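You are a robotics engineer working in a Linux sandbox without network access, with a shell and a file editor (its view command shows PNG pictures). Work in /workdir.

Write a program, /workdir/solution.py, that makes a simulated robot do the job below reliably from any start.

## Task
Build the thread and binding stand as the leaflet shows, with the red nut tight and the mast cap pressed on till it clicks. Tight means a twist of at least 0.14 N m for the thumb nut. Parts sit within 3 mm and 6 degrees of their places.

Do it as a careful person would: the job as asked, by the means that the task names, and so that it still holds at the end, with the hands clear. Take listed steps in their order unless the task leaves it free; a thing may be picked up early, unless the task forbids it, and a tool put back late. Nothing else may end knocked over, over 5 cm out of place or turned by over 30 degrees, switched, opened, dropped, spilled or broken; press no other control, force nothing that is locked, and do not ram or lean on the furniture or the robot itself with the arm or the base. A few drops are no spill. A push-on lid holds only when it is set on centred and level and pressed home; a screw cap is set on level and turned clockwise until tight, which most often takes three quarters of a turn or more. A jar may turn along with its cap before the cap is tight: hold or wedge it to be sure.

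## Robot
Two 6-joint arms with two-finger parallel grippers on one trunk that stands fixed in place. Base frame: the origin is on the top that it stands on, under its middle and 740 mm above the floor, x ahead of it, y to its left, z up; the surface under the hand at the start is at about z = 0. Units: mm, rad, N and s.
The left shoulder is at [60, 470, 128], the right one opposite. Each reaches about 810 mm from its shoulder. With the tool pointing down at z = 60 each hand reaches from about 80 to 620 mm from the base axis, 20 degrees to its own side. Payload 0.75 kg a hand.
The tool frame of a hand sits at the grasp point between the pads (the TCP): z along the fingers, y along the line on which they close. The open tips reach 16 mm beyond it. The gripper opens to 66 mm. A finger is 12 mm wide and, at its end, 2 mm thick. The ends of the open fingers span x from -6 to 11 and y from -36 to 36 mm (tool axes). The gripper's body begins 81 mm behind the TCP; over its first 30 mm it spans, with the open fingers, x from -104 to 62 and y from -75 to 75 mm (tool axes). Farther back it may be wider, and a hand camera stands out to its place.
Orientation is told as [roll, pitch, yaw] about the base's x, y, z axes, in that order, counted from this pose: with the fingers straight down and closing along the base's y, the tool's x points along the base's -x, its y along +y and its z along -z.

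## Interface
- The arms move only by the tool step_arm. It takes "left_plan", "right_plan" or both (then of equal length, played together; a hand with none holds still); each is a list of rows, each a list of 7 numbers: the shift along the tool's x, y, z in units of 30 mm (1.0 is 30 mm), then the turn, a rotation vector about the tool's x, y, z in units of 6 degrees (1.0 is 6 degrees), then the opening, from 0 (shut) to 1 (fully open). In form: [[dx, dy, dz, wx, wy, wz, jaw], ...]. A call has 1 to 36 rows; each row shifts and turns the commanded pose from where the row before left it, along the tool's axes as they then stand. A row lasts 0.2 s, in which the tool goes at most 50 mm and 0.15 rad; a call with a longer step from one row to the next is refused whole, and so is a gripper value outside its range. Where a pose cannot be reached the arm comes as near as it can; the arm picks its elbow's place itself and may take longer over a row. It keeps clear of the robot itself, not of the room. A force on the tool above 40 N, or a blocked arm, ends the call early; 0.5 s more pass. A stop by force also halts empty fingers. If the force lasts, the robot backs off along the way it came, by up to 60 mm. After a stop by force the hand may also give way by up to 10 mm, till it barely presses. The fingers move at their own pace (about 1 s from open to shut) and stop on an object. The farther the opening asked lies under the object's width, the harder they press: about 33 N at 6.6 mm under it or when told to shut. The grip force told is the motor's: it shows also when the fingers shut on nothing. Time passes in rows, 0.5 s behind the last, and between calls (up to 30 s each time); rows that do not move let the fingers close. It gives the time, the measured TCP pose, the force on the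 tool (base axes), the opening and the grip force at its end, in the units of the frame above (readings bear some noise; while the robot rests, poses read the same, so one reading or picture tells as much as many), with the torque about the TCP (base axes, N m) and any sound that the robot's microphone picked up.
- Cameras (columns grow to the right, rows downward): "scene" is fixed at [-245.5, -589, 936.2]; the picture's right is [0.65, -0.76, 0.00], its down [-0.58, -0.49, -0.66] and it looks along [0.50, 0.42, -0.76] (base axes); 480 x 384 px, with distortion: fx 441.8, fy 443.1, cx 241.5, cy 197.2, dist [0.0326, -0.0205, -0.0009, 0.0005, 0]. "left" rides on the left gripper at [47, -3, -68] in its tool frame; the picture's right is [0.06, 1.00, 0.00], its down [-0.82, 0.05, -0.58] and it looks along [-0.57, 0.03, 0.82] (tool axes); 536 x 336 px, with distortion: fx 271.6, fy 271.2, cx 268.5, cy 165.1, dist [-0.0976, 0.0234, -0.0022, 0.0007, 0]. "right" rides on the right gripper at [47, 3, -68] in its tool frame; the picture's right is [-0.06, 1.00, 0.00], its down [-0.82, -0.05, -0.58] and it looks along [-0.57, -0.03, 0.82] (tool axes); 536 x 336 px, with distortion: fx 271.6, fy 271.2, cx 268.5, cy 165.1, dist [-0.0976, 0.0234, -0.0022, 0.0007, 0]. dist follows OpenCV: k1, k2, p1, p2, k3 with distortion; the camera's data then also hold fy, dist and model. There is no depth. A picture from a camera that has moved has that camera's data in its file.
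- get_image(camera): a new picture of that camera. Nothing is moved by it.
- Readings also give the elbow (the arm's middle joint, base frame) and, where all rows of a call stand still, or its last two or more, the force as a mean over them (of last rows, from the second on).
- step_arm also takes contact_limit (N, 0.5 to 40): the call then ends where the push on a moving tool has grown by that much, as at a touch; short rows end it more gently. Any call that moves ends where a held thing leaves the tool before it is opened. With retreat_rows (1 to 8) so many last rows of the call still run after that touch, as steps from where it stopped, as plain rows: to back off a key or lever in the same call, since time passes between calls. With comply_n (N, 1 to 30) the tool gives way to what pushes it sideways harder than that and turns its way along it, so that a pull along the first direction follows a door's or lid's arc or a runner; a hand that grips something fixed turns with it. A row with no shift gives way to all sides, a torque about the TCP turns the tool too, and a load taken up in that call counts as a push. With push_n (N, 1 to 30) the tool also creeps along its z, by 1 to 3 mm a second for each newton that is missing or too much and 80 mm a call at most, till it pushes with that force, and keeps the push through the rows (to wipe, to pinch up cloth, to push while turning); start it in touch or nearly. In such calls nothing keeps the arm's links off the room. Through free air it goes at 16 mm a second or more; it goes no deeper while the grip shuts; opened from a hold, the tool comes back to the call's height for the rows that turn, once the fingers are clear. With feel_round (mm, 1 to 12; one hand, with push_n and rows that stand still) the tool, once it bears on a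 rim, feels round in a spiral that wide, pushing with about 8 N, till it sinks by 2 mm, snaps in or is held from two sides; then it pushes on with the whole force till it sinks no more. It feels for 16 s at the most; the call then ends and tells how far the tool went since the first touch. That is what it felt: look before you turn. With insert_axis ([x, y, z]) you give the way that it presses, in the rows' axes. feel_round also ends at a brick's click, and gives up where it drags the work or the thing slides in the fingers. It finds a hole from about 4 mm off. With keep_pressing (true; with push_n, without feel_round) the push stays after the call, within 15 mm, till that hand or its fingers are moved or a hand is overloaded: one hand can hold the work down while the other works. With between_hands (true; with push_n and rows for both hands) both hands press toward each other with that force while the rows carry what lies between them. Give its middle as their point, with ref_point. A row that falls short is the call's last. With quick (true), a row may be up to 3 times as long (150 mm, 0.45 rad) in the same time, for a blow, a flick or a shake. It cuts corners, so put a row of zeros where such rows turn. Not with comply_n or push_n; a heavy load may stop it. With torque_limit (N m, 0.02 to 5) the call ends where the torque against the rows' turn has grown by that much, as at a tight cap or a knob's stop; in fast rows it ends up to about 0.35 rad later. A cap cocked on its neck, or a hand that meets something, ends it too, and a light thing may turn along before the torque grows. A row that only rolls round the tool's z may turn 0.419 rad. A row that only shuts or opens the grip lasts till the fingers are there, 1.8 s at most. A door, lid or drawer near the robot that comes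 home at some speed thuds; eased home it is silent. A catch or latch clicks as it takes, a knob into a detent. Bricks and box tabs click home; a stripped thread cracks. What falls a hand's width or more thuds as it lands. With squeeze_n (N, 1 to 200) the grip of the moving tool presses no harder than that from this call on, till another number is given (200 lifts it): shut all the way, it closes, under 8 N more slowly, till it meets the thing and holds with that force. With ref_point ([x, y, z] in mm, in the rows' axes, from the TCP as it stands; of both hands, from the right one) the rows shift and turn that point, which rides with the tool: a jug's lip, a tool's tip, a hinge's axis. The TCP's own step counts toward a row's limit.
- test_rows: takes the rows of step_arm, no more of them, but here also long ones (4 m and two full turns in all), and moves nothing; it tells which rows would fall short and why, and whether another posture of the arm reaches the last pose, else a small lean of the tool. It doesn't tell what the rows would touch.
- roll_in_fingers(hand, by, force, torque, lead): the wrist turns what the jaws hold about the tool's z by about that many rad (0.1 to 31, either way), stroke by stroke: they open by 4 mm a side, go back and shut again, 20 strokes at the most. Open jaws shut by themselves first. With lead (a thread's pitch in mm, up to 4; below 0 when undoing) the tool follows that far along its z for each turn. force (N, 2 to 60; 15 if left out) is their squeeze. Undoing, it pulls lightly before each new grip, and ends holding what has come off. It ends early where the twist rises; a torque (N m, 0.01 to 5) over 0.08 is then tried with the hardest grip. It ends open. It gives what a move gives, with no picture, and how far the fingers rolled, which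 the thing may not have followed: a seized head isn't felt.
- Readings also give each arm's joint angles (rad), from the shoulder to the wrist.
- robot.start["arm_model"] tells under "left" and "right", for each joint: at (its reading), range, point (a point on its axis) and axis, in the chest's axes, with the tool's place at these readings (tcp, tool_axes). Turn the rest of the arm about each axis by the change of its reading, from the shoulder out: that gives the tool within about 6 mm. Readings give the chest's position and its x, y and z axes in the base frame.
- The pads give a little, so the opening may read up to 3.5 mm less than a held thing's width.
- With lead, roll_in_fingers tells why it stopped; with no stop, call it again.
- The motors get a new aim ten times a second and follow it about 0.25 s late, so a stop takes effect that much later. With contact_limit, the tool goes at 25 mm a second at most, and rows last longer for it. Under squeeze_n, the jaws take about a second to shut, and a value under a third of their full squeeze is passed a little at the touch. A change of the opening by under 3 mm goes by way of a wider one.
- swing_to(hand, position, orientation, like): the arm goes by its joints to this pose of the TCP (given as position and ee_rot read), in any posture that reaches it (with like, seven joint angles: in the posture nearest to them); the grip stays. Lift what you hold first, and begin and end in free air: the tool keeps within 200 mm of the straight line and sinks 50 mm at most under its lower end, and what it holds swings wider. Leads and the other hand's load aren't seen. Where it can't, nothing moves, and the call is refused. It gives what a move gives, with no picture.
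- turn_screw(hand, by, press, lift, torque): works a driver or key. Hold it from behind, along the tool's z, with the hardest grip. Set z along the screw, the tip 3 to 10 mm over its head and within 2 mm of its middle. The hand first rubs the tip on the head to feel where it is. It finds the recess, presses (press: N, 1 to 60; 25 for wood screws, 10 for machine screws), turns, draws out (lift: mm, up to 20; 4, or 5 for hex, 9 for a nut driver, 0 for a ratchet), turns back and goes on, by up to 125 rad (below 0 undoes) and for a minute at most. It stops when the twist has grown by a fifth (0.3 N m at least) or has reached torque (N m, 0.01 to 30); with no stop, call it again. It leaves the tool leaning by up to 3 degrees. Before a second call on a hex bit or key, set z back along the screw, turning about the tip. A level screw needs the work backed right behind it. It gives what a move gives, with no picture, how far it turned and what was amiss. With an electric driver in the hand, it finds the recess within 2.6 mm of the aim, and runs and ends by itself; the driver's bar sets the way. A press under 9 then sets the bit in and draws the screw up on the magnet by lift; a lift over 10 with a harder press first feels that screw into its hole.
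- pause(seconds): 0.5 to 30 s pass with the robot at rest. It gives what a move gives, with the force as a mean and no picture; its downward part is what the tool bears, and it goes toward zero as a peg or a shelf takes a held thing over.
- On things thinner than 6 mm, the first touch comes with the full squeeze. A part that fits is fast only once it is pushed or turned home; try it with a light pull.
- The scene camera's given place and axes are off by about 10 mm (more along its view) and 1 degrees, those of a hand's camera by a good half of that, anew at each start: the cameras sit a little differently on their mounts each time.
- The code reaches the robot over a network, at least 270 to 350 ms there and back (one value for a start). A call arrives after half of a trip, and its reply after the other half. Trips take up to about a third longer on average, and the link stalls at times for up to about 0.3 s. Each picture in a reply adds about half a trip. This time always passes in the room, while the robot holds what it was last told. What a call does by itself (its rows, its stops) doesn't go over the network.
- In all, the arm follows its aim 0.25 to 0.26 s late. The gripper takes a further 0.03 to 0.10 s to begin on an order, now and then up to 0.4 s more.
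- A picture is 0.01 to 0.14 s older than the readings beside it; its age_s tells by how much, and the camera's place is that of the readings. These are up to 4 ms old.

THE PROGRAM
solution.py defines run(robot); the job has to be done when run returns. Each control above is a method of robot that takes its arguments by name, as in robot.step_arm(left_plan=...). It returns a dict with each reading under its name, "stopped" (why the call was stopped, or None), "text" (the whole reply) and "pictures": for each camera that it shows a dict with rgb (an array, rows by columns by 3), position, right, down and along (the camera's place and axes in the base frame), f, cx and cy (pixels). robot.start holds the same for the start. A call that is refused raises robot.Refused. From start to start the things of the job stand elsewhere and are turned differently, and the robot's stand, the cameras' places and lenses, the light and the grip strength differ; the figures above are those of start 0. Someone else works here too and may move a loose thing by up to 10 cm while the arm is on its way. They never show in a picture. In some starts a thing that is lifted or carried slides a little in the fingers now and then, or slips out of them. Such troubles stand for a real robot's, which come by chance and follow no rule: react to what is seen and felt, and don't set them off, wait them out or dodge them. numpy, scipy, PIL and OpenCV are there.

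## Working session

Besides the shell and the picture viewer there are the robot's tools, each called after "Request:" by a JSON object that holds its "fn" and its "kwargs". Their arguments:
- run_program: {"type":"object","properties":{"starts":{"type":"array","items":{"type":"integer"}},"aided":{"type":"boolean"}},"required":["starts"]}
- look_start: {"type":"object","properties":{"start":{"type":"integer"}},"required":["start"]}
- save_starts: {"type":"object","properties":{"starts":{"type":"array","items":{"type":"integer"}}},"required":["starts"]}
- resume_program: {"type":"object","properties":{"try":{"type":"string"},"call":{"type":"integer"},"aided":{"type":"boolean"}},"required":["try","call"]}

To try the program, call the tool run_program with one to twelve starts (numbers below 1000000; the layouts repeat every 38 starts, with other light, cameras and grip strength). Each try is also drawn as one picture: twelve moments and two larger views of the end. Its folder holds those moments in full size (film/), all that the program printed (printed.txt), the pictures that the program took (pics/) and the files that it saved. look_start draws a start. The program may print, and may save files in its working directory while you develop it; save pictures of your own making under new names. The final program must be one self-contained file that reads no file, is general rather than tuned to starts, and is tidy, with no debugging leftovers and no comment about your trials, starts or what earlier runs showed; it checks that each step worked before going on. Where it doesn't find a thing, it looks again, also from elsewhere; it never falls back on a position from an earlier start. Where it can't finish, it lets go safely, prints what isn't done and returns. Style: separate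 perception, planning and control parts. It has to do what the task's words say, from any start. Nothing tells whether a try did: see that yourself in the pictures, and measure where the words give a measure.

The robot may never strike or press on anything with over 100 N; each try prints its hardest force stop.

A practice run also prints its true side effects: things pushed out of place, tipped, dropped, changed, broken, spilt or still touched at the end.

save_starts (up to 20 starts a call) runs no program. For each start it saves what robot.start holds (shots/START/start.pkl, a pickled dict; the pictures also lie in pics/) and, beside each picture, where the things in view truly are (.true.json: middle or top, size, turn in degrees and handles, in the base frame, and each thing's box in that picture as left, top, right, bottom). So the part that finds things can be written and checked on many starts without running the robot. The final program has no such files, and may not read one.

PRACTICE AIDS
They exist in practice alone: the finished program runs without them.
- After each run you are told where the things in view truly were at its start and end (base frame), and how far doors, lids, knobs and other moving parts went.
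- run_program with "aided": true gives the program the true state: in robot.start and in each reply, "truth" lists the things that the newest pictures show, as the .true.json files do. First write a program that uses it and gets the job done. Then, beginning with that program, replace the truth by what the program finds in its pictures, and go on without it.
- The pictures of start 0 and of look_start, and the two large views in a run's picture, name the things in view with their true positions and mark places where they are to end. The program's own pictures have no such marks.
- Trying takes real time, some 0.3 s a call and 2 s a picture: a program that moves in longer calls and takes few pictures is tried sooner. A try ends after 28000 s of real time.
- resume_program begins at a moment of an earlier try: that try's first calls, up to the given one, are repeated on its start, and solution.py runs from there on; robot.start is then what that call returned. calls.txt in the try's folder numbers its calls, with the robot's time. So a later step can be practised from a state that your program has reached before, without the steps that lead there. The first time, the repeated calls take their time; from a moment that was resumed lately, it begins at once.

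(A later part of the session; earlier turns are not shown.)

View /workdir/v/a.png

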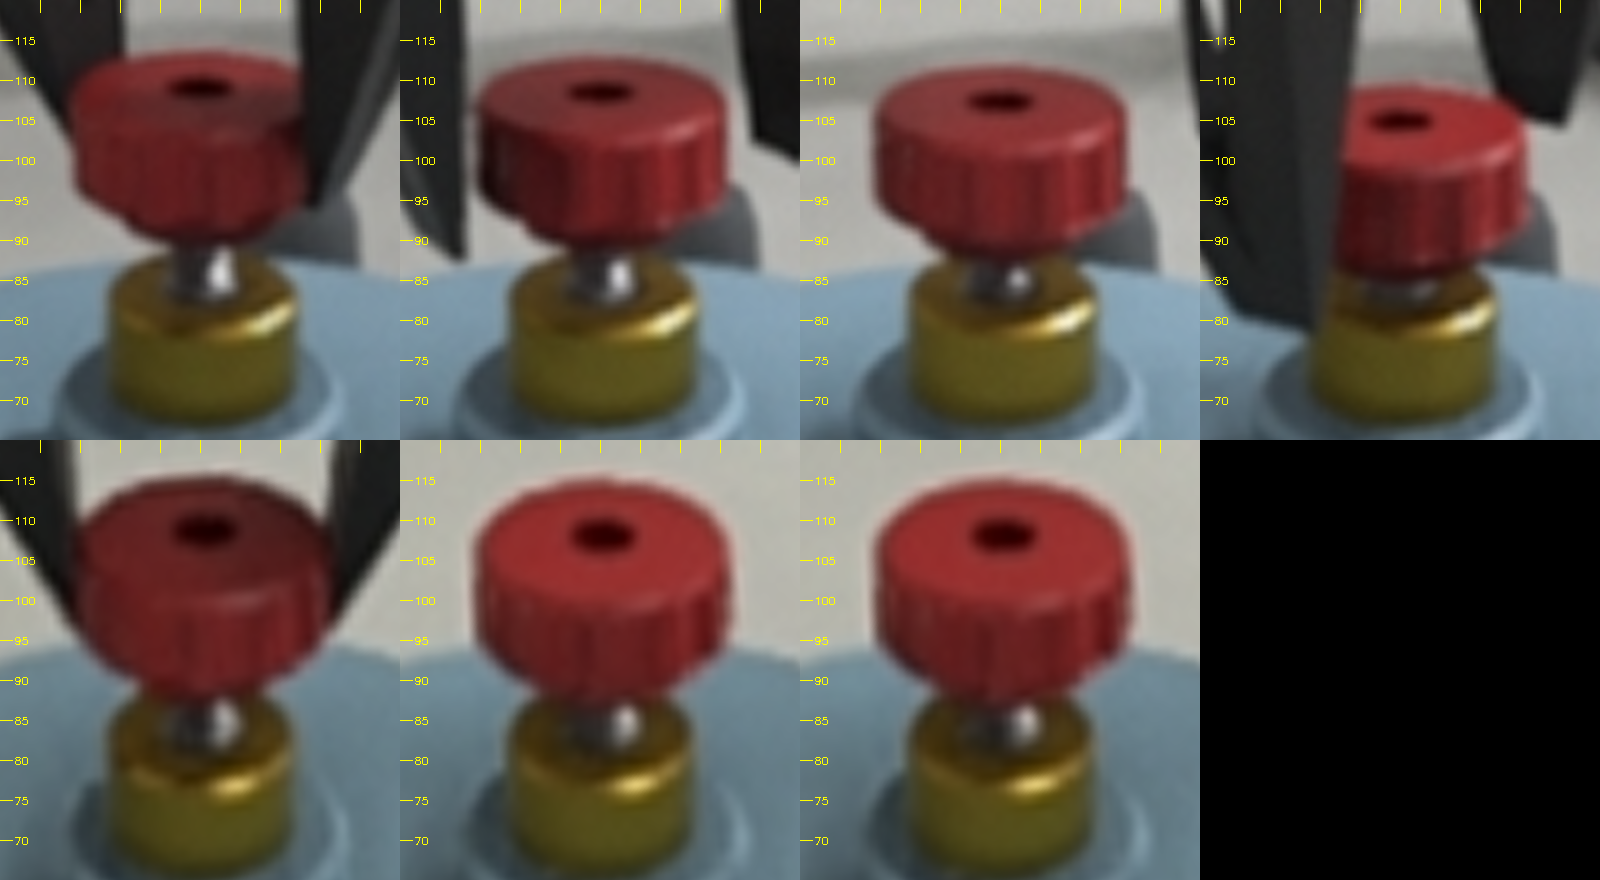

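```bash
cd /workdir && wc -l src/*.py && cat src/10_basics.py src/20_shapes.py
```

```text
   164 src/10_basics.py
   277 src/20_shapes.py
   218 src/30_camera.py
   172 src/35_world.py
   381 src/38_scene.py
   107 src/50_space.py
   156 src/55_grips.py
    43 src/58_views.py
   176 src/70_control.py
    54 src/80_survey.py
   235 src/85_skills.py
   111 src/90_job.py
  2094 total
import math
from collections import namedtuple
from contextlib import suppress
from copy import copy
from functools import reduce

import cv2
import numpy as np
from scipy.sparse.csgraph import dijkstra
from scipy.spatial.distance import cdist
from scipy.spatial.transform import Rotation

# ======================================================================================
# Geometry and kinematics (mm and rad; poses are 4 x 4 matrices in the base frame)
# ======================================================================================

UP = np.array([0.0, 0.0, 1.0])
TOOL_DOWN = np.diag([-1.0, 1.0, -1.0])


def turn(vector):
    return cv2.Rodrigues(np.asarray(vector, float))[0]


def turn_vector(rotation):
    return Rotation.from_matrix(rotation).as_rotvec()


def about(axis, angle):
    """Rotation matrices about a coordinate axis (0, 1 or 2) for any array of angles."""
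    angle = np.asarray(angle, float)
    i, j = (axis + 1) % 3, (axis + 2) % 3
    out = np.zeros(angle.shape + (3, 3))
    out[..., axis, axis] = 1
    out[..., i, i] = out[..., j, j] = np.cos(angle)
    out[..., j, i] = np.sin(angle)
    out[..., i, j] = -out[..., j, i]
    return out


def pose(position=(0, 0, 0), rotation=np.eye(3)):
    position = np.asarray(position, float)
    out = np.zeros(np.broadcast_shapes(position.shape[:-1], rotation.shape[:-2]) + (4, 4))
    out[..., :3, :3], out[..., :3, 3], out[..., 3, 3] = rotation, position, 1
    return out


def inverse(frame):
    return np.linalg.inv(frame)


def shifted(frame, shift):
    out = frame.copy()
    out[..., :3, 3] += shift
    return out


def to_world(frame, points):
    return np.asarray(points, float) @ frame[:3, :3].T + frame[:3, 3]


def to_local(frame, points):
    return (points - frame[:3, 3]) @ frame[:3, :3]


def skew(v):
    return np.array([[0, -v[2], v[1]], [v[2], 0, -v[0]], [-v[1], v[0], 0]])


def norm(vectors):
    return np.linalg.norm(vectors, axis=-1)


def wrap(angle, period=2 * np.pi):
    return (angle + period / 2) % period - period / 2


def yaw_of(frame):
    return math.atan2(frame[1, 0] - frame[0, 1], frame[0, 0] + frame[1, 1])


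def tilt_of(frame):
    return math.acos(np.clip(frame[2, 2], -1, 1))


def tool_rotation(heading, lean=0.0):
    """Fingers down and closing across the heading; a positive lean points them forward."""
    return about(2, heading) @ about(1, -np.asarray(lean)) @ TOOL_DOWN


def blend(start, end, steps):
    """Poses along the straight line from start (left out) to end."""
    share = np.arange(1, steps + 1)[:, None] / steps
    vector = turn_vector(start[:3, :3].T @ end[:3, :3])
    return pose(start[:3, 3] + share * (end[:3, 3] - start[:3, 3]),
                start[:3, :3] @ Rotation.from_rotvec(share * vector).as_matrix())


def gap_between(start, end):
    """Distance and angle between two poses."""
    return norm(end[:3, 3] - start[:3, 3]), norm(turn_vector(start[:3, :3].T @ end[:3, :3]))


UPPER_ARM = np.array([59.55, 0.0, 300.0])
FOREARM = 300.0
HAND = 199.75
JOINT_LOW = np.array([-3.0, -1.75, 0.33, -2.9, 0.22, -2.95])
JOINT_HIGH = np.array([3.0, 1.17, 3.0, 2.9, 2.12, 2.95])
JOINT_AXES = (2, 1, 1, 2, 1, 2)


def link_frames(shoulder, joints):
    """Poses of the six links and of the TCP, for one posture or many."""
    joints = np.asarray(joints, float)
    offsets = (shoulder, (0, 0, 0), UPPER_ARM, (0, 0, FOREARM), (0, 0, 0), (0, 0, 0))
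    frames = [np.eye(4)]
    for i, axis in enumerate(JOINT_AXES):
        frames.append(frames[-1] @ pose(offsets[i], about(axis, joints[..., i])))
    frames.append(frames[-1] @ pose((0, 0, HAND)))
    return np.stack(frames[1:], axis=-3)


def forward(shoulder, joints):
    return link_frames(shoulder, joints)[..., 6, :, :]


def solve_joints(shoulder, tool):
    """Elbow-up joint angles for one tool pose or many; NaN where the arm is too short."""
    wrist = tool[..., :3, 3] - HAND * tool[..., :3, 2] - shoulder
    waist = np.arctan2(wrist[..., 1], wrist[..., 0])
    upper, crank = norm(UPPER_ARM), math.atan2(UPPER_ARM[0], UPPER_ARM[2])
    cosine = (norm(wrist) ** 2 - upper ** 2 - FOREARM ** 2) / (2 * upper * FOREARM)
    bend = np.arccos(np.where(np.abs(cosine) <= 1, cosine, np.nan))
    lift = (np.arctan2(norm(wrist[..., :2]), wrist[..., 2]) - crank
            - np.arctan2(FOREARM * np.sin(bend), upper + FOREARM * np.cos(bend)))
    rest = np.swapaxes(about(2, waist) @ about(1, lift + bend + crank), -1, -2) @ tool[..., :3, :3]
    return np.stack([waist, lift, bend + crank, np.arctan2(rest[..., 1, 2], rest[..., 0, 2]),
                     np.arccos(np.clip(rest[..., 2, 2], -1, 1)),
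                     np.arctan2(rest[..., 2, 1], -rest[..., 2, 0])], axis=-1)


def joint_room(joints):
    """How far postures stay inside the joint ranges; below zero outside or out of reach."""
    return np.nan_to_num(np.minimum(joints - JOINT_LOW, JOINT_HIGH - joints), nan=-1).min(axis=-1)


def joint_twists(frames):
    """Twist (shift of the origin, turn) of everything behind each joint, per rad: 6 x 6."""
    axes = np.array([frames[i, :3, axis] for i, axis in enumerate(JOINT_AXES)])
    return np.hstack([np.cross(frames[:6, :3, 3], axes), axes]).T


LINK_MASSES = ((1, 0.8, (42, 0, 214)), (2, 0.32, (0, 0, 105)), (3, 0.41, (0, 0, -50)),
               (4, 0.12, (0, 0, 45)), (5, 0.65, (-12, 0, 85)))


def gravity_torques(frames):
    """Torque of the arm's weight on each joint, in N m."""
    twists = joint_twists(frames)
    torques = np.zeros(6)
    for link, mass, centre in LINK_MASSES:
        rise = twists[2] + np.cross(twists[3:].T, to_world(frames[link], centre))[:, 2]
        torques[:link + 1] -= 9.81e-3 * mass * rise[:link + 1]
    return torques


# ======================================================================================
# Shapes of the parts (origin: middle of the underside, z up)
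# ======================================================================================

RIM, FLANK, LINE = range(3)


class Shape:
    """Edges that a camera can see, and the solid rounds and boxes that hide things."""

    def __init__(self):
        self.edges, self.styles, self.rounds, self.boxes = [], [], [], []

    def edge(self, style, start, end, arc=(0, 2 * np.pi), faint=False):
        """start and end are (x, y, z, radius); a faint edge shows only in silhouette."""
        self.edges.append([*start, *end])
        self.styles.append([style, *arc, faint])
        return self

    def rim(self, z, radius, x=0, y=0, **options):
        return self.edge(RIM, (x, y, z, radius), (x, y, z, radius), **options)

    def line(self, start, end, faint=False):
        return self.edge(LINE, (*start, 0), (*end, 0), faint=faint)

    def lathe(self, *profile, x=0, y=0, sharp=(), plain=()):
        """A turned body from (z, radius) points; sharp rims always show, plain ones never."""
        for i, (z, radius) in enumerate(profile):
            if i not in plain:
                self.rim(z, radius, x, y, faint=i not in sharp)
        for (z0, r0), (z1, r1) in zip(profile, profile[1:]):
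            self.rounds.append([x, y, z0, r0, z1, r1])
            self.edge(FLANK, (x, y, z0, r0), (x, y, z1, r1))
        return self

    def puck(self, height, radius, bevel):
        return self.lathe((0, radius - bevel), (bevel, radius), (height - bevel, radius),
                          (height, radius - bevel))

    def frame(self, z, half_x, half_y, x=0, y=0):
        corners = [(x + i * half_x, y + j * half_y, z) for i, j in ((-1, -1), (1, -1), (1, 1), (-1, 1))]
        for start, end in zip(corners, corners[1:] + corners[:1]):
            self.line(start, end)
        return self

    def box(self, z0, z1, half_x, half_y, x=0, y=0, foot=True):
        self.boxes.append([x - half_x, y - half_y, z0, x + half_x, y + half_y, z1])
        for z in (z1, z0)[:1 + foot]:
            self.frame(z, half_x, half_y, x, y)
        for i in (-half_x, half_x):
            for j in (-half_y, half_y):
                self.line((x + i, y + j, z0), (x + i, y + j, z1))
        return self

    def join(self, other, x, y, z):
        self.edges += list(other.edges + (x, y, z, 0) * 2)
        self.styles += list(other.styles)
        self.rounds += list(other.rounds + (x, y, z, 0, z, 0))
        self.boxes += list(other.boxes + (x, y, z) * 2)
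        return self

    def done(self):
        self.edges, self.styles = np.array(self.edges, float), np.array(self.styles, float)
        self.rounds = np.array(self.rounds, float).reshape(-1, 6)
        self.boxes = np.array(self.boxes, float).reshape(-1, 6)
        angles = np.linspace(0, 2 * np.pi, 24, endpoint=False)
        ring = np.c_[np.cos(angles), np.sin(angles), 0 * angles]
        self.hulls = [np.vstack([ring * r0 + (x, y, z0), ring * r1 + (x, y, z1)])
                      for x, y, z0, r0, z1, r1 in self.rounds]
        self.hulls += [np.array([(x, y, z) for x in box[0::3] for y in box[1::3] for z in box[2::3]])
                       for box in self.boxes]
        points = np.vstack(self.hulls + [self.edges[:, :3], self.edges[:, 4:7]])
        self.low, self.high = points.min(axis=0), points.max(axis=0)
        self.centre = (self.low + self.high) / 2
        self.radius = norm(points - self.centre).max()
        return self

    def hides(self, points, eye, margin=0.12, span=(0.0, 1.0)):
        """Which points have a solid, shrunk by the margin, on their way to the eye."""
        way = eye - points
        way = np.where(np.abs(way) < 1e-9, 1e-9, way)
        x, y, z0, r0, z1, r1 = self.rounds.T[:, :, None]
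        ends = np.stack([z0 + margin - points[:, 2], z1 - margin - points[:, 2]]) / way[:, 2]
        first, last = np.maximum(ends.min(axis=0), span[0]), np.minimum(ends.max(axis=0), span[1])
        slope = (r1 - r0) / (z1 - z0)
        dx, dy, radius = points[:, 0] - x, points[:, 1] - y, r0 - margin + slope * (points[:, 2] - z0)
        a = way[:, 0] ** 2 + way[:, 1] ** 2 - (slope * way[:, 2]) ** 2
        b = dx * way[:, 0] + dy * way[:, 1] - radius * slope * way[:, 2]
        c = dx ** 2 + dy ** 2 - radius ** 2
        nearest = np.clip(-b / np.where(np.abs(a) < 1e-9, 1e-9, a), first, last)
        depth = np.minimum.reduce([a * t * t + 2 * b * t + c for t in (first, last, nearest)])
        ends = np.stack([self.boxes[:, None, :3] + margin - points,
                         self.boxes[:, None, 3:] - margin - points]) / way
        return (((depth < 0) & (first < last)).any(axis=0)
                | (np.maximum(ends.min(axis=0).max(axis=2), span[0])
                   < np.minimum(ends.max(axis=0).min(axis=2), span[1])).any(axis=0))

    def distance(self, points):
        """How far each point lies outside the solids."""
        x, y, z0, r0, z1, r1 = self.rounds.T[:, :, None]
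        level = np.clip(points[:, 2], z0, z1)
        outside = np.hypot(points[:, 0] - x, points[:, 1] - y) - r0 - (r1 - r0) * (level - z0) / (z1 - z0)
        beyond = points - np.clip(points, self.boxes[:, None, :3], self.boxes[:, None, 3:])
        return np.vstack([np.hypot(np.maximum(outside, 0), points[:, 2] - level), norm(beyond)]).min(axis=0)

    def outline(self, eye, pitch):
        """Edge points seen from the eye, about pitch rad apart, and their directions."""
        samples = [np.zeros((0, 3))]
        for i, (edge, (style, first, last, _)) in enumerate(zip(self.edges, self.styles)):
            sight = eye - (edge[:3] + edge[4:7]) / 2
            distance = math.sqrt(sight @ sight)
            if style == RIM:
                count = int(np.clip(edge[3] * (last - first) / distance / pitch, 4, 120))
                angles = first + (np.arange(count) + 0.5) / count * (last - first)
                samples.append(np.c_[np.full(count, i), np.zeros(count), angles])
                continue
            along = edge[4:7] - edge[:3]
            length = math.sqrt(max(along @ along - (along @ sight / distance) ** 2, 0))
            count = int(min(length / distance / pitch, 80))
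            angles = [0.0]
            if style == FLANK:
                sight = eye - edge[:3]
                cosine = (edge[3] + (edge[7] - edge[3]) / along[2] * sight[2]) / (norm(sight[:2]) + 1e-9)
                angles = [math.atan2(sight[1], sight[0]) + side * math.acos(cosine)
                          for side in (-1, 1) if abs(cosine) < 0.95]
            for angle in angles if count > 1 else ():
                samples.append(np.c_[np.full(count - 1, i), np.arange(1, count) / count, np.full(count - 1, angle)])
        index, share, angle = np.vstack(samples).T
        edges, styles = self.edges[index.astype(int)], self.styles[index.astype(int)]

        def point(share, angle):
            middle = edges[:, :4] + share[:, None] * (edges[:, 4:] - edges[:, :4])
            return middle[:, :3] + middle[:, 3:] * np.c_[np.cos(angle), np.sin(angle), 0 * angle]

        points, on_rim = point(share, angle), styles[:, 0] == RIM
        directions = point(share + 1e-3 * ~on_rim, angle + 1e-3 * on_rim) - points
        shown = ~self.hides(points, eye) & ~((styles[:, 3] > 0) & self.hides(points, eye, span=(-1.0, 0.0)))
        return points[shown], directions[shown] / norm(directions[shown])[:, None]


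OUTER_PIN_Y, MAST_Y, INNER_PIN_Y, STUD_Y = 144.7, 82.7, 20.7, -122.4
BASE_TOP, PIN_SOCKET_TOP, MAST_SOCKET_TOP, BOSS_TOP, SHAFT_TOP, STUD_TOP = 15.0, 32.8, 43.0, 24.0, 85.0, 97.0
MAST_SHOULDER, MAST_LENGTH, PIN_LENGTH, RACK_FLOOR = 226.0, 246.0, 100.0, 6.0
RACK_PIN_YS = (-48.0, -96.0)
LEAFLET_LEAN = 0.545
FITTINGS = (("socket", OUTER_PIN_Y), ("socket", INNER_PIN_Y), ("mast socket", MAST_Y), ("stud", STUD_Y))


def deck_shape():
    """The base without its fittings."""
    shape, half_x, half_y = Shape(), 37.4, 177.2
    for z0, z1, radius in ((3.9, 14, 20.2), (14, BASE_TOP, 19.4)):
        shape.boxes += [[-half_x - radius, -half_y, z0, half_x + radius, half_y, z1],
                        [-half_x, -half_y - radius, z0, half_x, half_y + radius, z1]]
        shape.rounds += [[i * half_x, j * half_y, z0, radius, z1, radius] for i in (-1, 1) for j in (-1, 1)]
    for z, radius in ((3.9, 20.2), (14, 20.2), (BASE_TOP, 19.4)):
        for k, (i, j) in enumerate(((1, 1), (-1, 1), (-1, -1), (1, -1))):
            shape.rim(z, radius, i * half_x, j * half_y, arc=(k * np.pi / 2, (k + 1) * np.pi / 2), faint=True)
        for i in (-1, 1):
            shape.line((i * (half_x + radius), -half_y, z), (i * (half_x + radius), half_y, z), faint=True)
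            shape.line((-half_x, i * (half_y + radius), z), (half_x, i * (half_y + radius), z), faint=True)
    return shape


def stud_shape():
    shape = Shape()
    for z0, z1, radius in ((BASE_TOP, BOSS_TOP, 14.8), (BOSS_TOP, SHAFT_TOP, 5), (SHAFT_TOP, STUD_TOP, 4)):
        shape.lathe((z0 - BASE_TOP, radius), (z1 - BASE_TOP, radius), plain=[0], sharp=[1])
    return shape


def guide_shape():
    shape = Shape().box(0, 12, 9.8, 9.8).frame(12, 4.4, 4.4)
    shape.boxes.append([-4.7, -62.1, 0, 4.7, 62.1, 12])
    for side in (-1, 1):
        shape.lathe((0, 8.5), (12, 8.5), y=side * 62.1, sharp=[0]).rim(12, 4.2, y=side * 62.1)
        for x in (-4.7, 4.7):
            for z in (0, 12):
                shape.line((x, side * 9.8, z), (x, side * 55, z), faint=True)
    return shape


def cone_shape():
    shape = Shape().lathe((10, 34), (102, 24.6), (108, 16), sharp=[0], plain=[2])
    return shape.lathe((108, 12), (120, 12), sharp=[0, 1]).rim(120, 9)


SHAPES = {kind: shape.done() for kind, shape in {
    "deck": deck_shape(),
    "socket": Shape().lathe((0, 11.8), (17.5, 11.8), plain=[0], sharp=[1]).rim(17.5, 4.1),
    "mast socket": Shape().box(0, 28, 10.9, 10.9).frame(28, 6.4, 6.4),
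    "stud": stud_shape(),
    "rack": Shape().box(0, 31.4, 28.2, 45.9, y=-69.8).box(RACK_FLOOR, 38.4, 14.7, 14.7),
    "leaflet": Shape().box(0, 297, 1.5, 210, x=1.5),
    "arm foot": Shape().lathe((0, 110), (20, 110)).lathe((20, 62), (130, 62)).box(0, 60, 60, 45, x=-140),
    "post": Shape().lathe((0, 52), (70, 52), (130, 30)),
    "pin": Shape().lathe((0, 3.2), (0.8, 4), (PIN_LENGTH - 0.8, 4), (PIN_LENGTH, 3.2)),
    "plate": Shape().puck(2.9, 46, 0.3).lathe((2.9, 10.9), (15, 10.9), sharp=[0, 1]).rim(15, 4.25),
    "foam": Shape().puck(9, 28.9, 0.6).rim(9, 11.7),
    "holder": Shape().lathe((0, 15.3), (35, 13.1), (41, 11), sharp=[0, 2]).rim(41, 4.3),
    "blue cone": cone_shape(),
    "yellow cone": cone_shape(),
    "felt": Shape().puck(8, 20, 0.9).rim(8, 5.3),
    "disc": Shape().puck(3.9, 65, 0.3).lathe((3.9, 17.9), (15, 17.9), plain=[0], sharp=[1]).rim(15, 5.2),
    "roll": Shape().puck(22, 48, 1.3).rim(22, 22.6).rim(22, 19.5),
    "collar": Shape().puck(12, 12, 0.9).rim(12, 5.3),
    "nut": Shape().lathe((0, 15.8), (14.8, 15.8), sharp=[0, 1]).rim(14.8, 3.9),
    "mast": Shape().box(0, MAST_SHOULDER, 6, 6).box(MAST_SHOULDER, MAST_LENGTH, 4, 4, foot=False),
    "guide": guide_shape(),
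    "cap": Shape().lathe((0, 8.8), (11.6, 8.8), (14.7, 7.4), sharp=[0]),
}.items()}
SHAPES["base"] = reduce(lambda shape, fitting: shape.join(SHAPES[fitting[0]], 0, fitting[1], BASE_TOP),
                        FITTINGS, deck_shape()).done()

# A finger, from the middle of the closed jaws (tool axes): the edges that the hand's camera
# sees, and the corners of its blade and root.
FINGER_EDGES = np.array([[(8.5, 1.15, 15.15), (16.1, 18.35, -23.3)], [(9.0, 0, 14.4), (-1.1, -0.1, 14.3)],
                         [(-0.7, -0.25, 16.0), (-18.3, 4.7, -32.5)]])
FINGER_HULLS = ([(9, 0, 15.5), (8.5, 1.3, 15.5), (-1, -0.2, 15.5), (20.5, 28, -45), (20, 5, -45),
                 (-30, 7.5, -62), (-30, 36, -62)],
                [(x, y, z) for x, z in ((19, -40), (26, -47), (26, -60), (-25, -62)) for y in (6.5, 42)])
FULL_OPENING = 66.0
PAD = np.array([4.0, 0.0, 15.5])        # middle of the fingertips' ends, in the tool frame


def finger_places(points, opening):
    """The points of both fingers at an opening."""
    return [(np.asarray(points, float) + (0, opening / 2, 0)) * (1, side, 1) for side in (-1, 1)]


def jaws_shape(opening):
    shape = Shape()
    for start, end in np.vstack(finger_places(FINGER_EDGES, opening)):
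        shape.line(start + 0.1 * (end - start), end - 0.1 * (end - start))
    return shape.done()


# Slices of a finger (z, x from, x to, y from, y to, balls) and balls (x, y, z, radius), in tool axes
FINGER_SLICES = ((13.5, -1.5, 9.5, 0, 3, 3), (8, -3.5, 10.5, 0.7, 5, 3), (1, -6, 12, 1.4, 8, 3),
                 (-9, -10, 13.5, 2.4, 12.5, 3), (-21, -14, 16, 3.6, 17.5, 3), (-36, -20, 19, 5, 24, 3),
                 (-54, -28, 26, 6, 38, 2), (-72, -28, 26, 6, 42, 2))
HAND_BALLS = np.array([(x, y, -98, 18) for x in (-14, 14) for y in (-36, -12, 12, 36)]
                      + [(0, 0, -130, 36), (0, 0, -165, 34), (0, 0, -200, 38), (48, 0, -80, 20),
                         (-48, 0, -112, 22), (-82, -7, -105, 23), (-82, 7, -105, 23)], float)
ARM_BALLS = ([(1, 0, 0, z, 44) for z in range(60, 301, 60)] + [(2, 0, 0, z, 42) for z in range(0, 300, 50)])


def finger_balls(opening):
    balls = np.array([(x, (y0 + y1 + opening) / 2, z, (y1 - y0) / 2) for z, x0, x1, y0, y1, count in FINGER_SLICES
                      for x in np.linspace(x0 + (y1 - y0) / 2, x1 - (y1 - y0) / 2, count)])
    return np.vstack([balls, balls * (1, -1, 1, 1)])


def arm_balls(frames, tool_balls):
    """Centres (postures, balls, 3) and radii of the balls that stand for an arm."""
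    links = np.array([ball[0] for ball in ARM_BALLS] + [6] * len(tool_balls))
    balls = np.vstack([np.array(ARM_BALLS, float)[:, 1:], tool_balls])
    frames = frames.reshape(-1, 7, 4, 4)[:, links]
    return np.einsum("knij,nj->kni", frames[..., :3, :3], balls[:, :3]) + frames[..., :3, 3], balls[:, 3]


class Balls:
    """An arm as something that hides things."""

    def __init__(self, centres, radii):
        self.centres, self.radii = centres, radii
        self.centre = centres.mean(axis=0)
        self.radius = (norm(centres - self.centre) + radii).max()

    def hides(self, points, eye, margin=0.0):
        way, offsets = points - eye, self.centres - eye
        lengths = (way * way).sum(axis=1)[:, None]
        along = way @ offsets.T
        share = np.clip(along / lengths, 0, 1)
        return ((offsets ** 2).sum(axis=1) - 2 * share * along + share ** 2 * lengths < (self.radii - 3 * margin) ** 2).any(axis=1)
```

```bash
cd /workdir && cat src/30_camera.py src/35_world.py
```

```text
# ======================================================================================
# Perception 1: pictures, and fitting a shape's edges to them
# ======================================================================================

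def grown(mask, pixels):
    return cv2.dilate(mask, cv2.getStructuringElement(cv2.MORPH_ELLIPSE, (2 * pixels + 1,) * 2))


class Picture:
    """A picture with its lens. `pose` is the camera's best known pose, `told` the robot's own figure."""

    def __init__(self, camera, data, opening=0.0, other_arm=None):
        self.camera, self.opening, self.other_arm, self.fits = camera, opening, other_arm, []
        self.focal = np.array([data["f"], data.get("fy", data["f"])])
        self.middle = np.array([data["cx"], data["cy"]])
        self.lens = np.array(data.get("dist", np.zeros(5)), float)
        axes = Rotation.from_matrix(np.array([data["right"], data["down"], data["along"]], float).T)
        self.told = self.pose = self.tool = pose(data["position"], axes.as_matrix())
        image = cv2.GaussianBlur(np.asarray(data["rgb"], np.float32), (0, 0), 0.6)
        self.size = np.array(image.shape[1::-1])
        bright = image.reshape(-1, 3)[::7]
        bright = bright[bright.min(axis=1) >= np.percentile(bright.min(axis=1), 70)]
        self.analyse(image * (200 / np.maximum(np.median(bright, axis=0), 60)))

    def analyse(self, image):
        self.image, self.blocked = image, np.zeros(image.shape[:2], np.uint8)
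        red, green, blue = np.log(image + 8).transpose(2, 0, 1)
        self.shades = np.stack([red - green, blue - green, np.log((image.mean(axis=2) + 8) / 208)], axis=-1)
        smooth = cv2.GaussianBlur(image, (0, 0), 0.9)
        across, down = (cv2.Sobel(smooth, -1, i, 1 - i) / 8 for i in (1, 0))
        self.structure = np.stack([(a * b).mean(axis=2) for a, b in
                                   ((across, across), (across, down), (down, down))], axis=-1)

    @property
    def eye(self):
        return self.pose[:3, 3]

    def pixels(self, local):
        depth = np.maximum(local[..., 2], 5)
        x, y = np.clip(local[..., 0] / depth, -1.6, 1.6), np.clip(local[..., 1] / depth, -1.2, 1.2)
        k1, k2, p1, p2, k3 = self.lens
        r2 = x * x + y * y
        gain = 1 + r2 * (k1 + r2 * (k2 + r2 * k3))
        return self.middle + self.focal * np.stack([x * gain + 2 * p1 * x * y + p2 * (r2 + 2 * x * x),
                                                    y * gain + p1 * (r2 + 2 * y * y) + 2 * p2 * x * y], axis=-1)

    def project(self, points):
        return self.pixels(to_local(self.pose, points))

    def slopes(self, points):
        """Pixels, and their change per mm along the base axes: (n, 2) and (n, 2, 3)."""
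        pixels = self.project(points)
        return pixels, np.stack([(self.project(points + 0.01 * axis) - pixels) * 100 for axis in np.eye(3)], axis=-1)

    def at_height(self, pixels, z):
        """Where the pixels' rays meet a level plane; NaN for rays that do not."""
        matrix = np.array([[self.focal[0], 0, self.middle[0]], [0, self.focal[1], self.middle[1]], [0, 0, 1]])
        flat = cv2.undistortPoints(np.array(pixels, float).reshape(-1, 1, 2), matrix, self.lens)[:, 0]
        rays = np.c_[flat, np.ones(len(flat))] @ self.pose[:3, :3].T
        reach = (z - self.eye[2]) / np.where(np.abs(rays[:, 2]) < 1e-6, np.nan, rays[:, 2])
        return self.eye + rays * np.where(reach > 0, reach, np.nan)[:, None]

    def shows(self, points, masked=True, border=4):
        local = to_local(self.pose, points)
        pixels = self.pixels(local)
        inside = ((pixels >= border) & (pixels <= self.size - 1 - border)).all(axis=-1) & (local[..., 2] > 25)
        spots = np.rint(pixels * inside[..., None]).astype(int)
        return inside & (self.blocked[spots[..., 1], spots[..., 0]] * masked == 0)

    def spans_gap(self, points, directions):
        """Which edge points run across the gap between the fingers, where these cannot hide them."""
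        local = to_local(self.tool, points)
        return ((np.abs(local[:, 1]) < self.opening / 2 + 1) & (local[:, 2] < PAD[2])
                & (np.abs(directions @ self.tool[:3, 1]) > 0.4))

    def silhouette(self, hulls, frame):
        mask = np.zeros_like(self.blocked)
        for hull in hulls:
            local = to_local(self.pose, to_world(frame, hull))
            if local[:, 2].max() > 10:
                corners = np.rint(self.pixels(local) * 8).astype(np.int32)
                cv2.fillConvexPoly(mask, cv2.convexHull(corners), 1, shift=3)
        return mask

    def block_fingers(self, tool, margin):
        self.tool = tool
        hulls = [hull for corners in FINGER_HULLS for hull in finger_places(corners, self.opening)]
        shares = np.linspace(0, 1, 8)[:, None, None, None]
        hulls = [(hull[:, None] * shares + hull * (1 - shares)).reshape(-1, 3) for hull in hulls]
        self.blocked |= grown(self.silhouette(hulls, tool), margin)

    def arm_silhouette(self):
        mask = np.zeros_like(self.blocked)
        local = to_local(self.pose, self.other_arm.centres)
        for centre, pixel, radius in zip(local, self.pixels(local), self.other_arm.radii):
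            if centre[2] > radius:
                cv2.circle(mask, np.rint(pixel).astype(int).tolist(), int(1.25 * (radius + 2) * self.focal[0] / centre[2]), 1, -1)
        return mask

    def edge_quality(self, pixels, normals, masked):
        """How well the picture has an edge across each normal; clutter counts as nothing."""
        spots = np.clip(np.rint(pixels).astype(int), 0, self.size - 1)
        xx, xy, yy = np.moveaxis(self.structure[spots[..., 1], spots[..., 0]], -1, 0)
        across = normals[..., 0] ** 2 * xx + 2 * normals[..., 0] * normals[..., 1] * xy + normals[..., 1] ** 2 * yy
        excess = np.sqrt(np.maximum(across, 0)) - 1.5 * np.sqrt(np.maximum(xx + yy - across, 0))
        return np.tanh(excess / 5) * (self.blocked[spots[..., 1], spots[..., 0]] * masked == 0)

    def nearest_edges(self, pixels, normals, reach):
        """Offset along each normal to the best edge within reach, and its contrast per pixel."""
        steps = np.arange(-reach - 1, reach + 1.01, 0.5)
        profile = 0
        for side in (-0.8, 0, 0.8):
            spots = (pixels + side * normals[:, ::-1] * (1, -1))[:, None] + steps[:, None] * normals[:, None]
            profile = profile + cv2.remap(self.image, spots.astype(np.float32), None, cv2.INTER_CUBIC,
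                                          borderMode=cv2.BORDER_REPLICATE) / 3
        slope, steps = norm(profile[:, 2:] - profile[:, :-2]) / math.sqrt(3), steps[1:-1]
        peaks = (slope[:, 1:-1] >= slope[:, :-2]) & (slope[:, 1:-1] > slope[:, 2:])
        merit = peaks * np.sqrt(slope[:, 1:-1]) * np.exp(-0.5 * (steps[1:-1] / (0.6 * reach)) ** 2)
        rows, best = np.arange(len(pixels)), merit.argmax(axis=1) + 1
        before, peak, after = (slope[rows, best + i] for i in (-1, 0, 1))
        offsets = steps[best] + 0.25 * (before - after) / np.minimum(before - 2 * peak + after, -1e-6)
        found = merit.max(axis=1) > 0
        return np.where(found, offsets, 0), np.where(found, peak, 0)


class Fit:
    """Fits a shape to a picture's edges. `spread` is the covariance of its pose relative to the camera
    (shift of its origin, then turn, in base axes); `blockers` are (shape, pose) that may hide it."""

    def __init__(self, picture, shape, frame, spread, blockers=()):
        self.picture, self.shape, self.start, self.spread = picture, shape, frame, spread
        self.blockers = [(solid, where) for solid, where in blockers if self.may_hide(solid, where)]
        self.blockers.append((picture.other_arm, np.eye(4)))
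        self.change = np.zeros(6)
        self.support, self.match, self.surprise = 0.0, 0.0, 0.0
        self.trace()

    @property
    def frame(self):
        return pose(self.start[:3, 3] + self.change[:3], turn(self.change[3:]) @ self.start[:3, :3])

    def may_hide(self, solid, where):
        sights = [to_world(frame, shape.centre) - self.picture.eye
                  for shape, frame in ((self.shape, self.start), (solid, where))]
        near, far = norm(sights[0]), norm(sights[1])
        apart = math.acos(np.clip(sights[0] @ sights[1] / near / far, -1, 1))
        return apart < 1.5 * (self.shape.radius / near + solid.radius / far) + 0.05

    def trace(self):
        """Works out which edge points should show."""
        picture, frame = self.picture, self.frame
        eye = to_local(frame, picture.eye)
        local, directions = self.shape.outline(eye, min(2.5 / picture.focal[0], 0.2 * self.shape.radius / norm(eye)))
        points = to_world(frame, local)
        between = picture.spans_gap(points, directions @ frame[:3, :3].T)
        keep = picture.shows(points, ~between)
        for solid, where in self.blockers:
            keep[keep] = ~solid.hides(to_local(where, points[keep]), to_local(where, picture.eye), margin=-0.5)
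        self.share = keep.sum() / max(len(keep), 1)
        self.local, self.directions, self.between = local[keep], directions[keep], between[keep]

    def linearise(self):
        """Pixels and normals of the edge points, and each pixel's change with the pose: (n, 2, 6)."""
        frame = self.frame
        points = to_world(frame, self.local)
        pixels, slopes = self.picture.slopes(points)
        tangents = np.einsum("nij,nj->ni", slopes, self.directions @ frame[:3, :3].T)
        normals = tangents[:, ::-1] * (-1, 1) / (norm(tangents)[:, None] + 1e-9)
        return pixels, normals, np.concatenate([slopes, np.cross((points - frame[:3, 3])[:, None], slopes)], axis=-1)

    def seek(self):
        """Moves the outline in its three least certain ways to where it meets the edges best."""
        stride = max(1, len(self.local) // 120)
        pixels, normals, rates, masked = (values[::stride] for values in (*self.linearise(), ~self.between))
        variances, axes = np.linalg.eigh(self.spread)
        root = axes * np.sqrt(np.maximum(variances, 0))
        rows = np.einsum("ni,nij->nj", normals, rates)
        ways = root @ np.linalg.svd(rows @ root, full_matrices=False)[2][:3].T
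        swings = np.percentile(np.abs(rows @ ways), 95, axis=0) + 1e-6
        reach = np.minimum(3.5 * swings, 50)
        if reach.max() < 2.5:
            return
        step = 1.3
        while np.prod(2 * (reach // step) + 1) > 12000:
            step *= 1.15
        grid = np.stack(np.meshgrid(*(np.arange(-count, count + 1) * step / swing
                                      for count, swing in zip(reach // step, swings))), axis=-1).reshape(-1, 3)
        grid = grid[norm(grid) < 3.7]
        moved = pixels + (grid @ (rates @ ways).reshape(-1, 3).T).reshape(len(grid), -1, 2)
        merit = self.picture.edge_quality(moved, normals, masked).mean(axis=1) - 0.012 * norm(grid) ** 2
        self.change = self.change + ways @ grid[merit.argmax()]
        self.trace()

    def refine(self, reaches=(3, 2, 1.5)):
        """Gauss-Newton on the nearest edges. Leaves the measurement as `weight` and `pull`."""
        for reach in reaches:
            if len(self.local) < 10:
                return False
            pixels, normals, _ = self.linearise()
            offsets, contrast = self.picture.nearest_edges(pixels, normals, reach)
            targets = pixels + offsets[:, None] * normals
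            trust = np.clip((contrast - 1.5) / 10, 0, 1) * 3 / reach ** 2
            for _ in range(3):
                pixels, _, rates = self.linearise()
                misses = ((targets - pixels) * normals).sum(axis=1)
                rows = np.einsum("ni,nij->nj", normals, rates)
                weights = trust / (1 + (misses / (0.35 * reach)) ** 2)
                self.weight = rows.T @ (rows * weights[:, None])
                self.pull = rows.T @ (weights * (misses + rows @ self.change))
                self.change = self.spread @ np.linalg.solve(np.eye(6) + self.weight @ self.spread, self.pull)
            if reach > 2:
                self.trace()
        self.support = float(np.mean((np.abs(misses) < 0.9) & (contrast > 2.5)))
        self.match = float(np.mean(np.exp(-(misses / 0.8) ** 2) * np.tanh(contrast / 5)))
        self.surprise = float(self.change @ np.linalg.solve(self.spread + 1e-9 * np.eye(6), self.change))
        return True


# ======================================================================================
# Perception 2: one Kalman filter for the arms' reading errors and the poses of all things
# ======================================================================================

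SHOULDERS = {"left": np.array([60.0, 470.0, 128.0]), "right": np.array([60.0, -470.0, 128.0])}
OTHER = {"left": "right", "right": "left"}


def tool_reading(reply, side):
    return pose(reply[side + "_position"], Rotation.from_euler("xyz", reply[side + "_ee_rot"]).as_matrix() @ TOOL_DOWN)


def twist_at(point):
    """Carries a twist from the base's origin to a point."""
    return np.block([[np.eye(3), -skew(point)], [np.zeros((3, 3)), np.eye(3)]])


class Filter:
    def __init__(self):
        self.mean, self.spread = np.zeros(0), np.zeros((0, 0))

    def add(self, deviations):
        part = slice(len(self.mean), len(self.mean) + len(deviations))
        self.mean = np.pad(self.mean, (0, len(deviations)))
        self.spread = np.pad(self.spread, (0, len(deviations)))
        self.forget(part, deviations)
        return part

    def forget(self, part, deviations):
        self.spread[part, :] = self.spread[:, part] = 0
        self.loosen(part, deviations)

    def loosen(self, part, deviations):
        self.spread[part, part] += np.diag(np.square(deviations))

    def fade(self, part, kept, deviations):
        """Lets states drift back toward zero with the given standing deviations."""
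        self.mean[part] *= kept
        self.spread[part, :] *= kept[:, None]
        self.spread[:, part] *= kept
        self.loosen(part, deviations * np.sqrt(1 - kept ** 2))

    def measure(self, rates, weight, pull):
        """Takes in a measurement in information form; rates tell how the states change it."""
        cross = self.spread @ rates.T
        gain = cross @ np.linalg.inv(np.eye(len(weight)) + weight @ rates @ cross)
        self.mean = self.mean + gain @ pull
        self.spread = self.spread - gain @ weight @ cross.T
        self.spread = (self.spread + self.spread.T) / 2


class Body:
    """Something with a pose that hangs, with six error states, on a parent (None: the table)."""

    def __init__(self, states, parent, local, deviations):
        self.states, self.part = states, states.add(deviations)
        self.parent, self.anchor = parent, local

    def hang(self, parent, local, deviations):
        self.parent, self.anchor = parent, local
        self.states.mean[self.part] = 0
        self.states.forget(self.part, deviations)

    def pass_to(self, parent, deviations):
        """Changes the parent where the body stands, and keeps what is known about it."""
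        where, rates = self.pose, self.rates()
        self.parent, self.anchor = parent, (where if parent is None else inverse(parent.pose) @ where)
        self.states.mean[self.part] = 0
        change = np.eye(len(self.states.mean))
        change[self.part] = np.linalg.solve(self.rates()[:, self.part], rates - (parent.rates() if parent else 0))
        self.states.spread = change @ self.states.spread @ change.T
        self.states.loosen(self.part, deviations)

    def shake(self, frame, deviations):
        """Allows that the body has moved by so much along and about the axes of a frame."""
        twists = twist_at(-frame[:3, 3]) @ np.kron(np.eye(2), frame[:3, :3]) * deviations
        errors = np.linalg.solve(self.rates()[:, self.part], twists)
        self.states.spread[self.part, self.part] += errors @ errors.T

    def move_to(self, frame):
        """Puts the body at a pose and leaves the doubt about it as it is."""
        self.anchor = inverse(self.parent.pose) @ frame if self.parent else frame
        self.states.mean[self.part] = 0

    @property
    def local(self):
        error = self.states.mean[self.part]
        return self.anchor @ pose(error[:3], turn(error[3:]))

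    @property
    def pose(self):
        return self.parent.pose @ self.local if self.parent else self.local

    @property
    def position(self):
        return self.pose[:3, 3]

    def rates(self):
        """Twist of the body per unit of each state."""
        rates = self.parent.rates() if self.parent else np.zeros((6, len(self.states.mean)))
        where = self.pose
        axes = where[:3, :3] @ turn(-self.states.mean[self.part][3:])
        rates[:, self.part] = twist_at(-where[:3, 3]) @ np.kron(np.eye(2), axes)
        return rates


class ArmModel:
    """Where an arm truly is: its readings plus joint offsets, flex under weight, play and a shifted foot."""

    OFFSETS = np.array([0.012, 0.008, 0.007, 0.04, 0.03, 0.045])
    FLEX = np.array([1e-4, 0.0015, 0.002, 0.005, 0.004, 0.004])
    PLAY = np.array([0.0012, 0.0012, 0.0018, 0.004, 0.004, 0.004])

    def __init__(self, states, side, reply):
        self.states, self.side = states, side
        self.offsets, self.flex, self.play = (states.add(d) for d in (self.OFFSETS, self.FLEX, self.PLAY))
        self.foot = states.add([6, 4, 3])
        states.mean[self.flex][4] = -0.005
        self.reading = solve_joints(SHOULDERS[side], tool_reading(reply, side))
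        self.load = self.torques(self.reading)
        self.cache = (None, None)
        self.mount = inverse(tool_reading(reply, side)) @ Picture(side, reply["pictures"][side]).told
        self.camera = Body(states, self, self.mount, [4, 4.5, 7.5, 0.008, 0.008, 0.007])
        self.opening = reply[side + "_opening"]

    def torques(self, joints):
        return gravity_torques(link_frames(SHOULDERS[self.side], joints))

    def read(self, tool):
        joints = solve_joints(SHOULDERS[self.side], tool)
        if np.isfinite(joints).all():
            moved = np.abs(joints - self.reading)
            self.states.fade(self.play, np.exp(-moved / 0.3 - moved.max() / 1.5), self.PLAY)
            self.reading, self.load = joints, self.torques(joints)

    def errors(self, load):
        mean = self.states.mean
        return mean[self.offsets] + mean[self.play] + mean[self.flex] * load

    @property
    def joints(self):
        return self.reading + self.errors(self.load)

    @property
    def shoulder(self):
        return SHOULDERS[self.side] + self.states.mean[self.foot]

    @property
    def frames(self):
        shoulder, joints = self.shoulder, self.joints
        key = (*shoulder, *joints)
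        if key != self.cache[0]:
            self.cache = (key, link_frames(shoulder, joints))
        return self.cache[1]

    @property
    def pose(self):
        return self.frames[6]

    def rates(self):
        rates, twists = np.zeros((6, len(self.states.mean))), joint_twists(self.frames)
        rates[:, self.offsets] = rates[:, self.play] = twists
        rates[:, self.flex] = twists * self.load
        rates[:3, self.foot] = np.eye(3)
        return rates

    def balls(self, postures=None):
        frames = self.frames if postures is None else link_frames(self.shoulder, np.nan_to_num(postures))
        centres, radii = arm_balls(frames, np.vstack([HAND_BALLS, finger_balls(self.opening)]))
        return Balls(centres.reshape(-1, 3), np.tile(radii, len(centres)))
```

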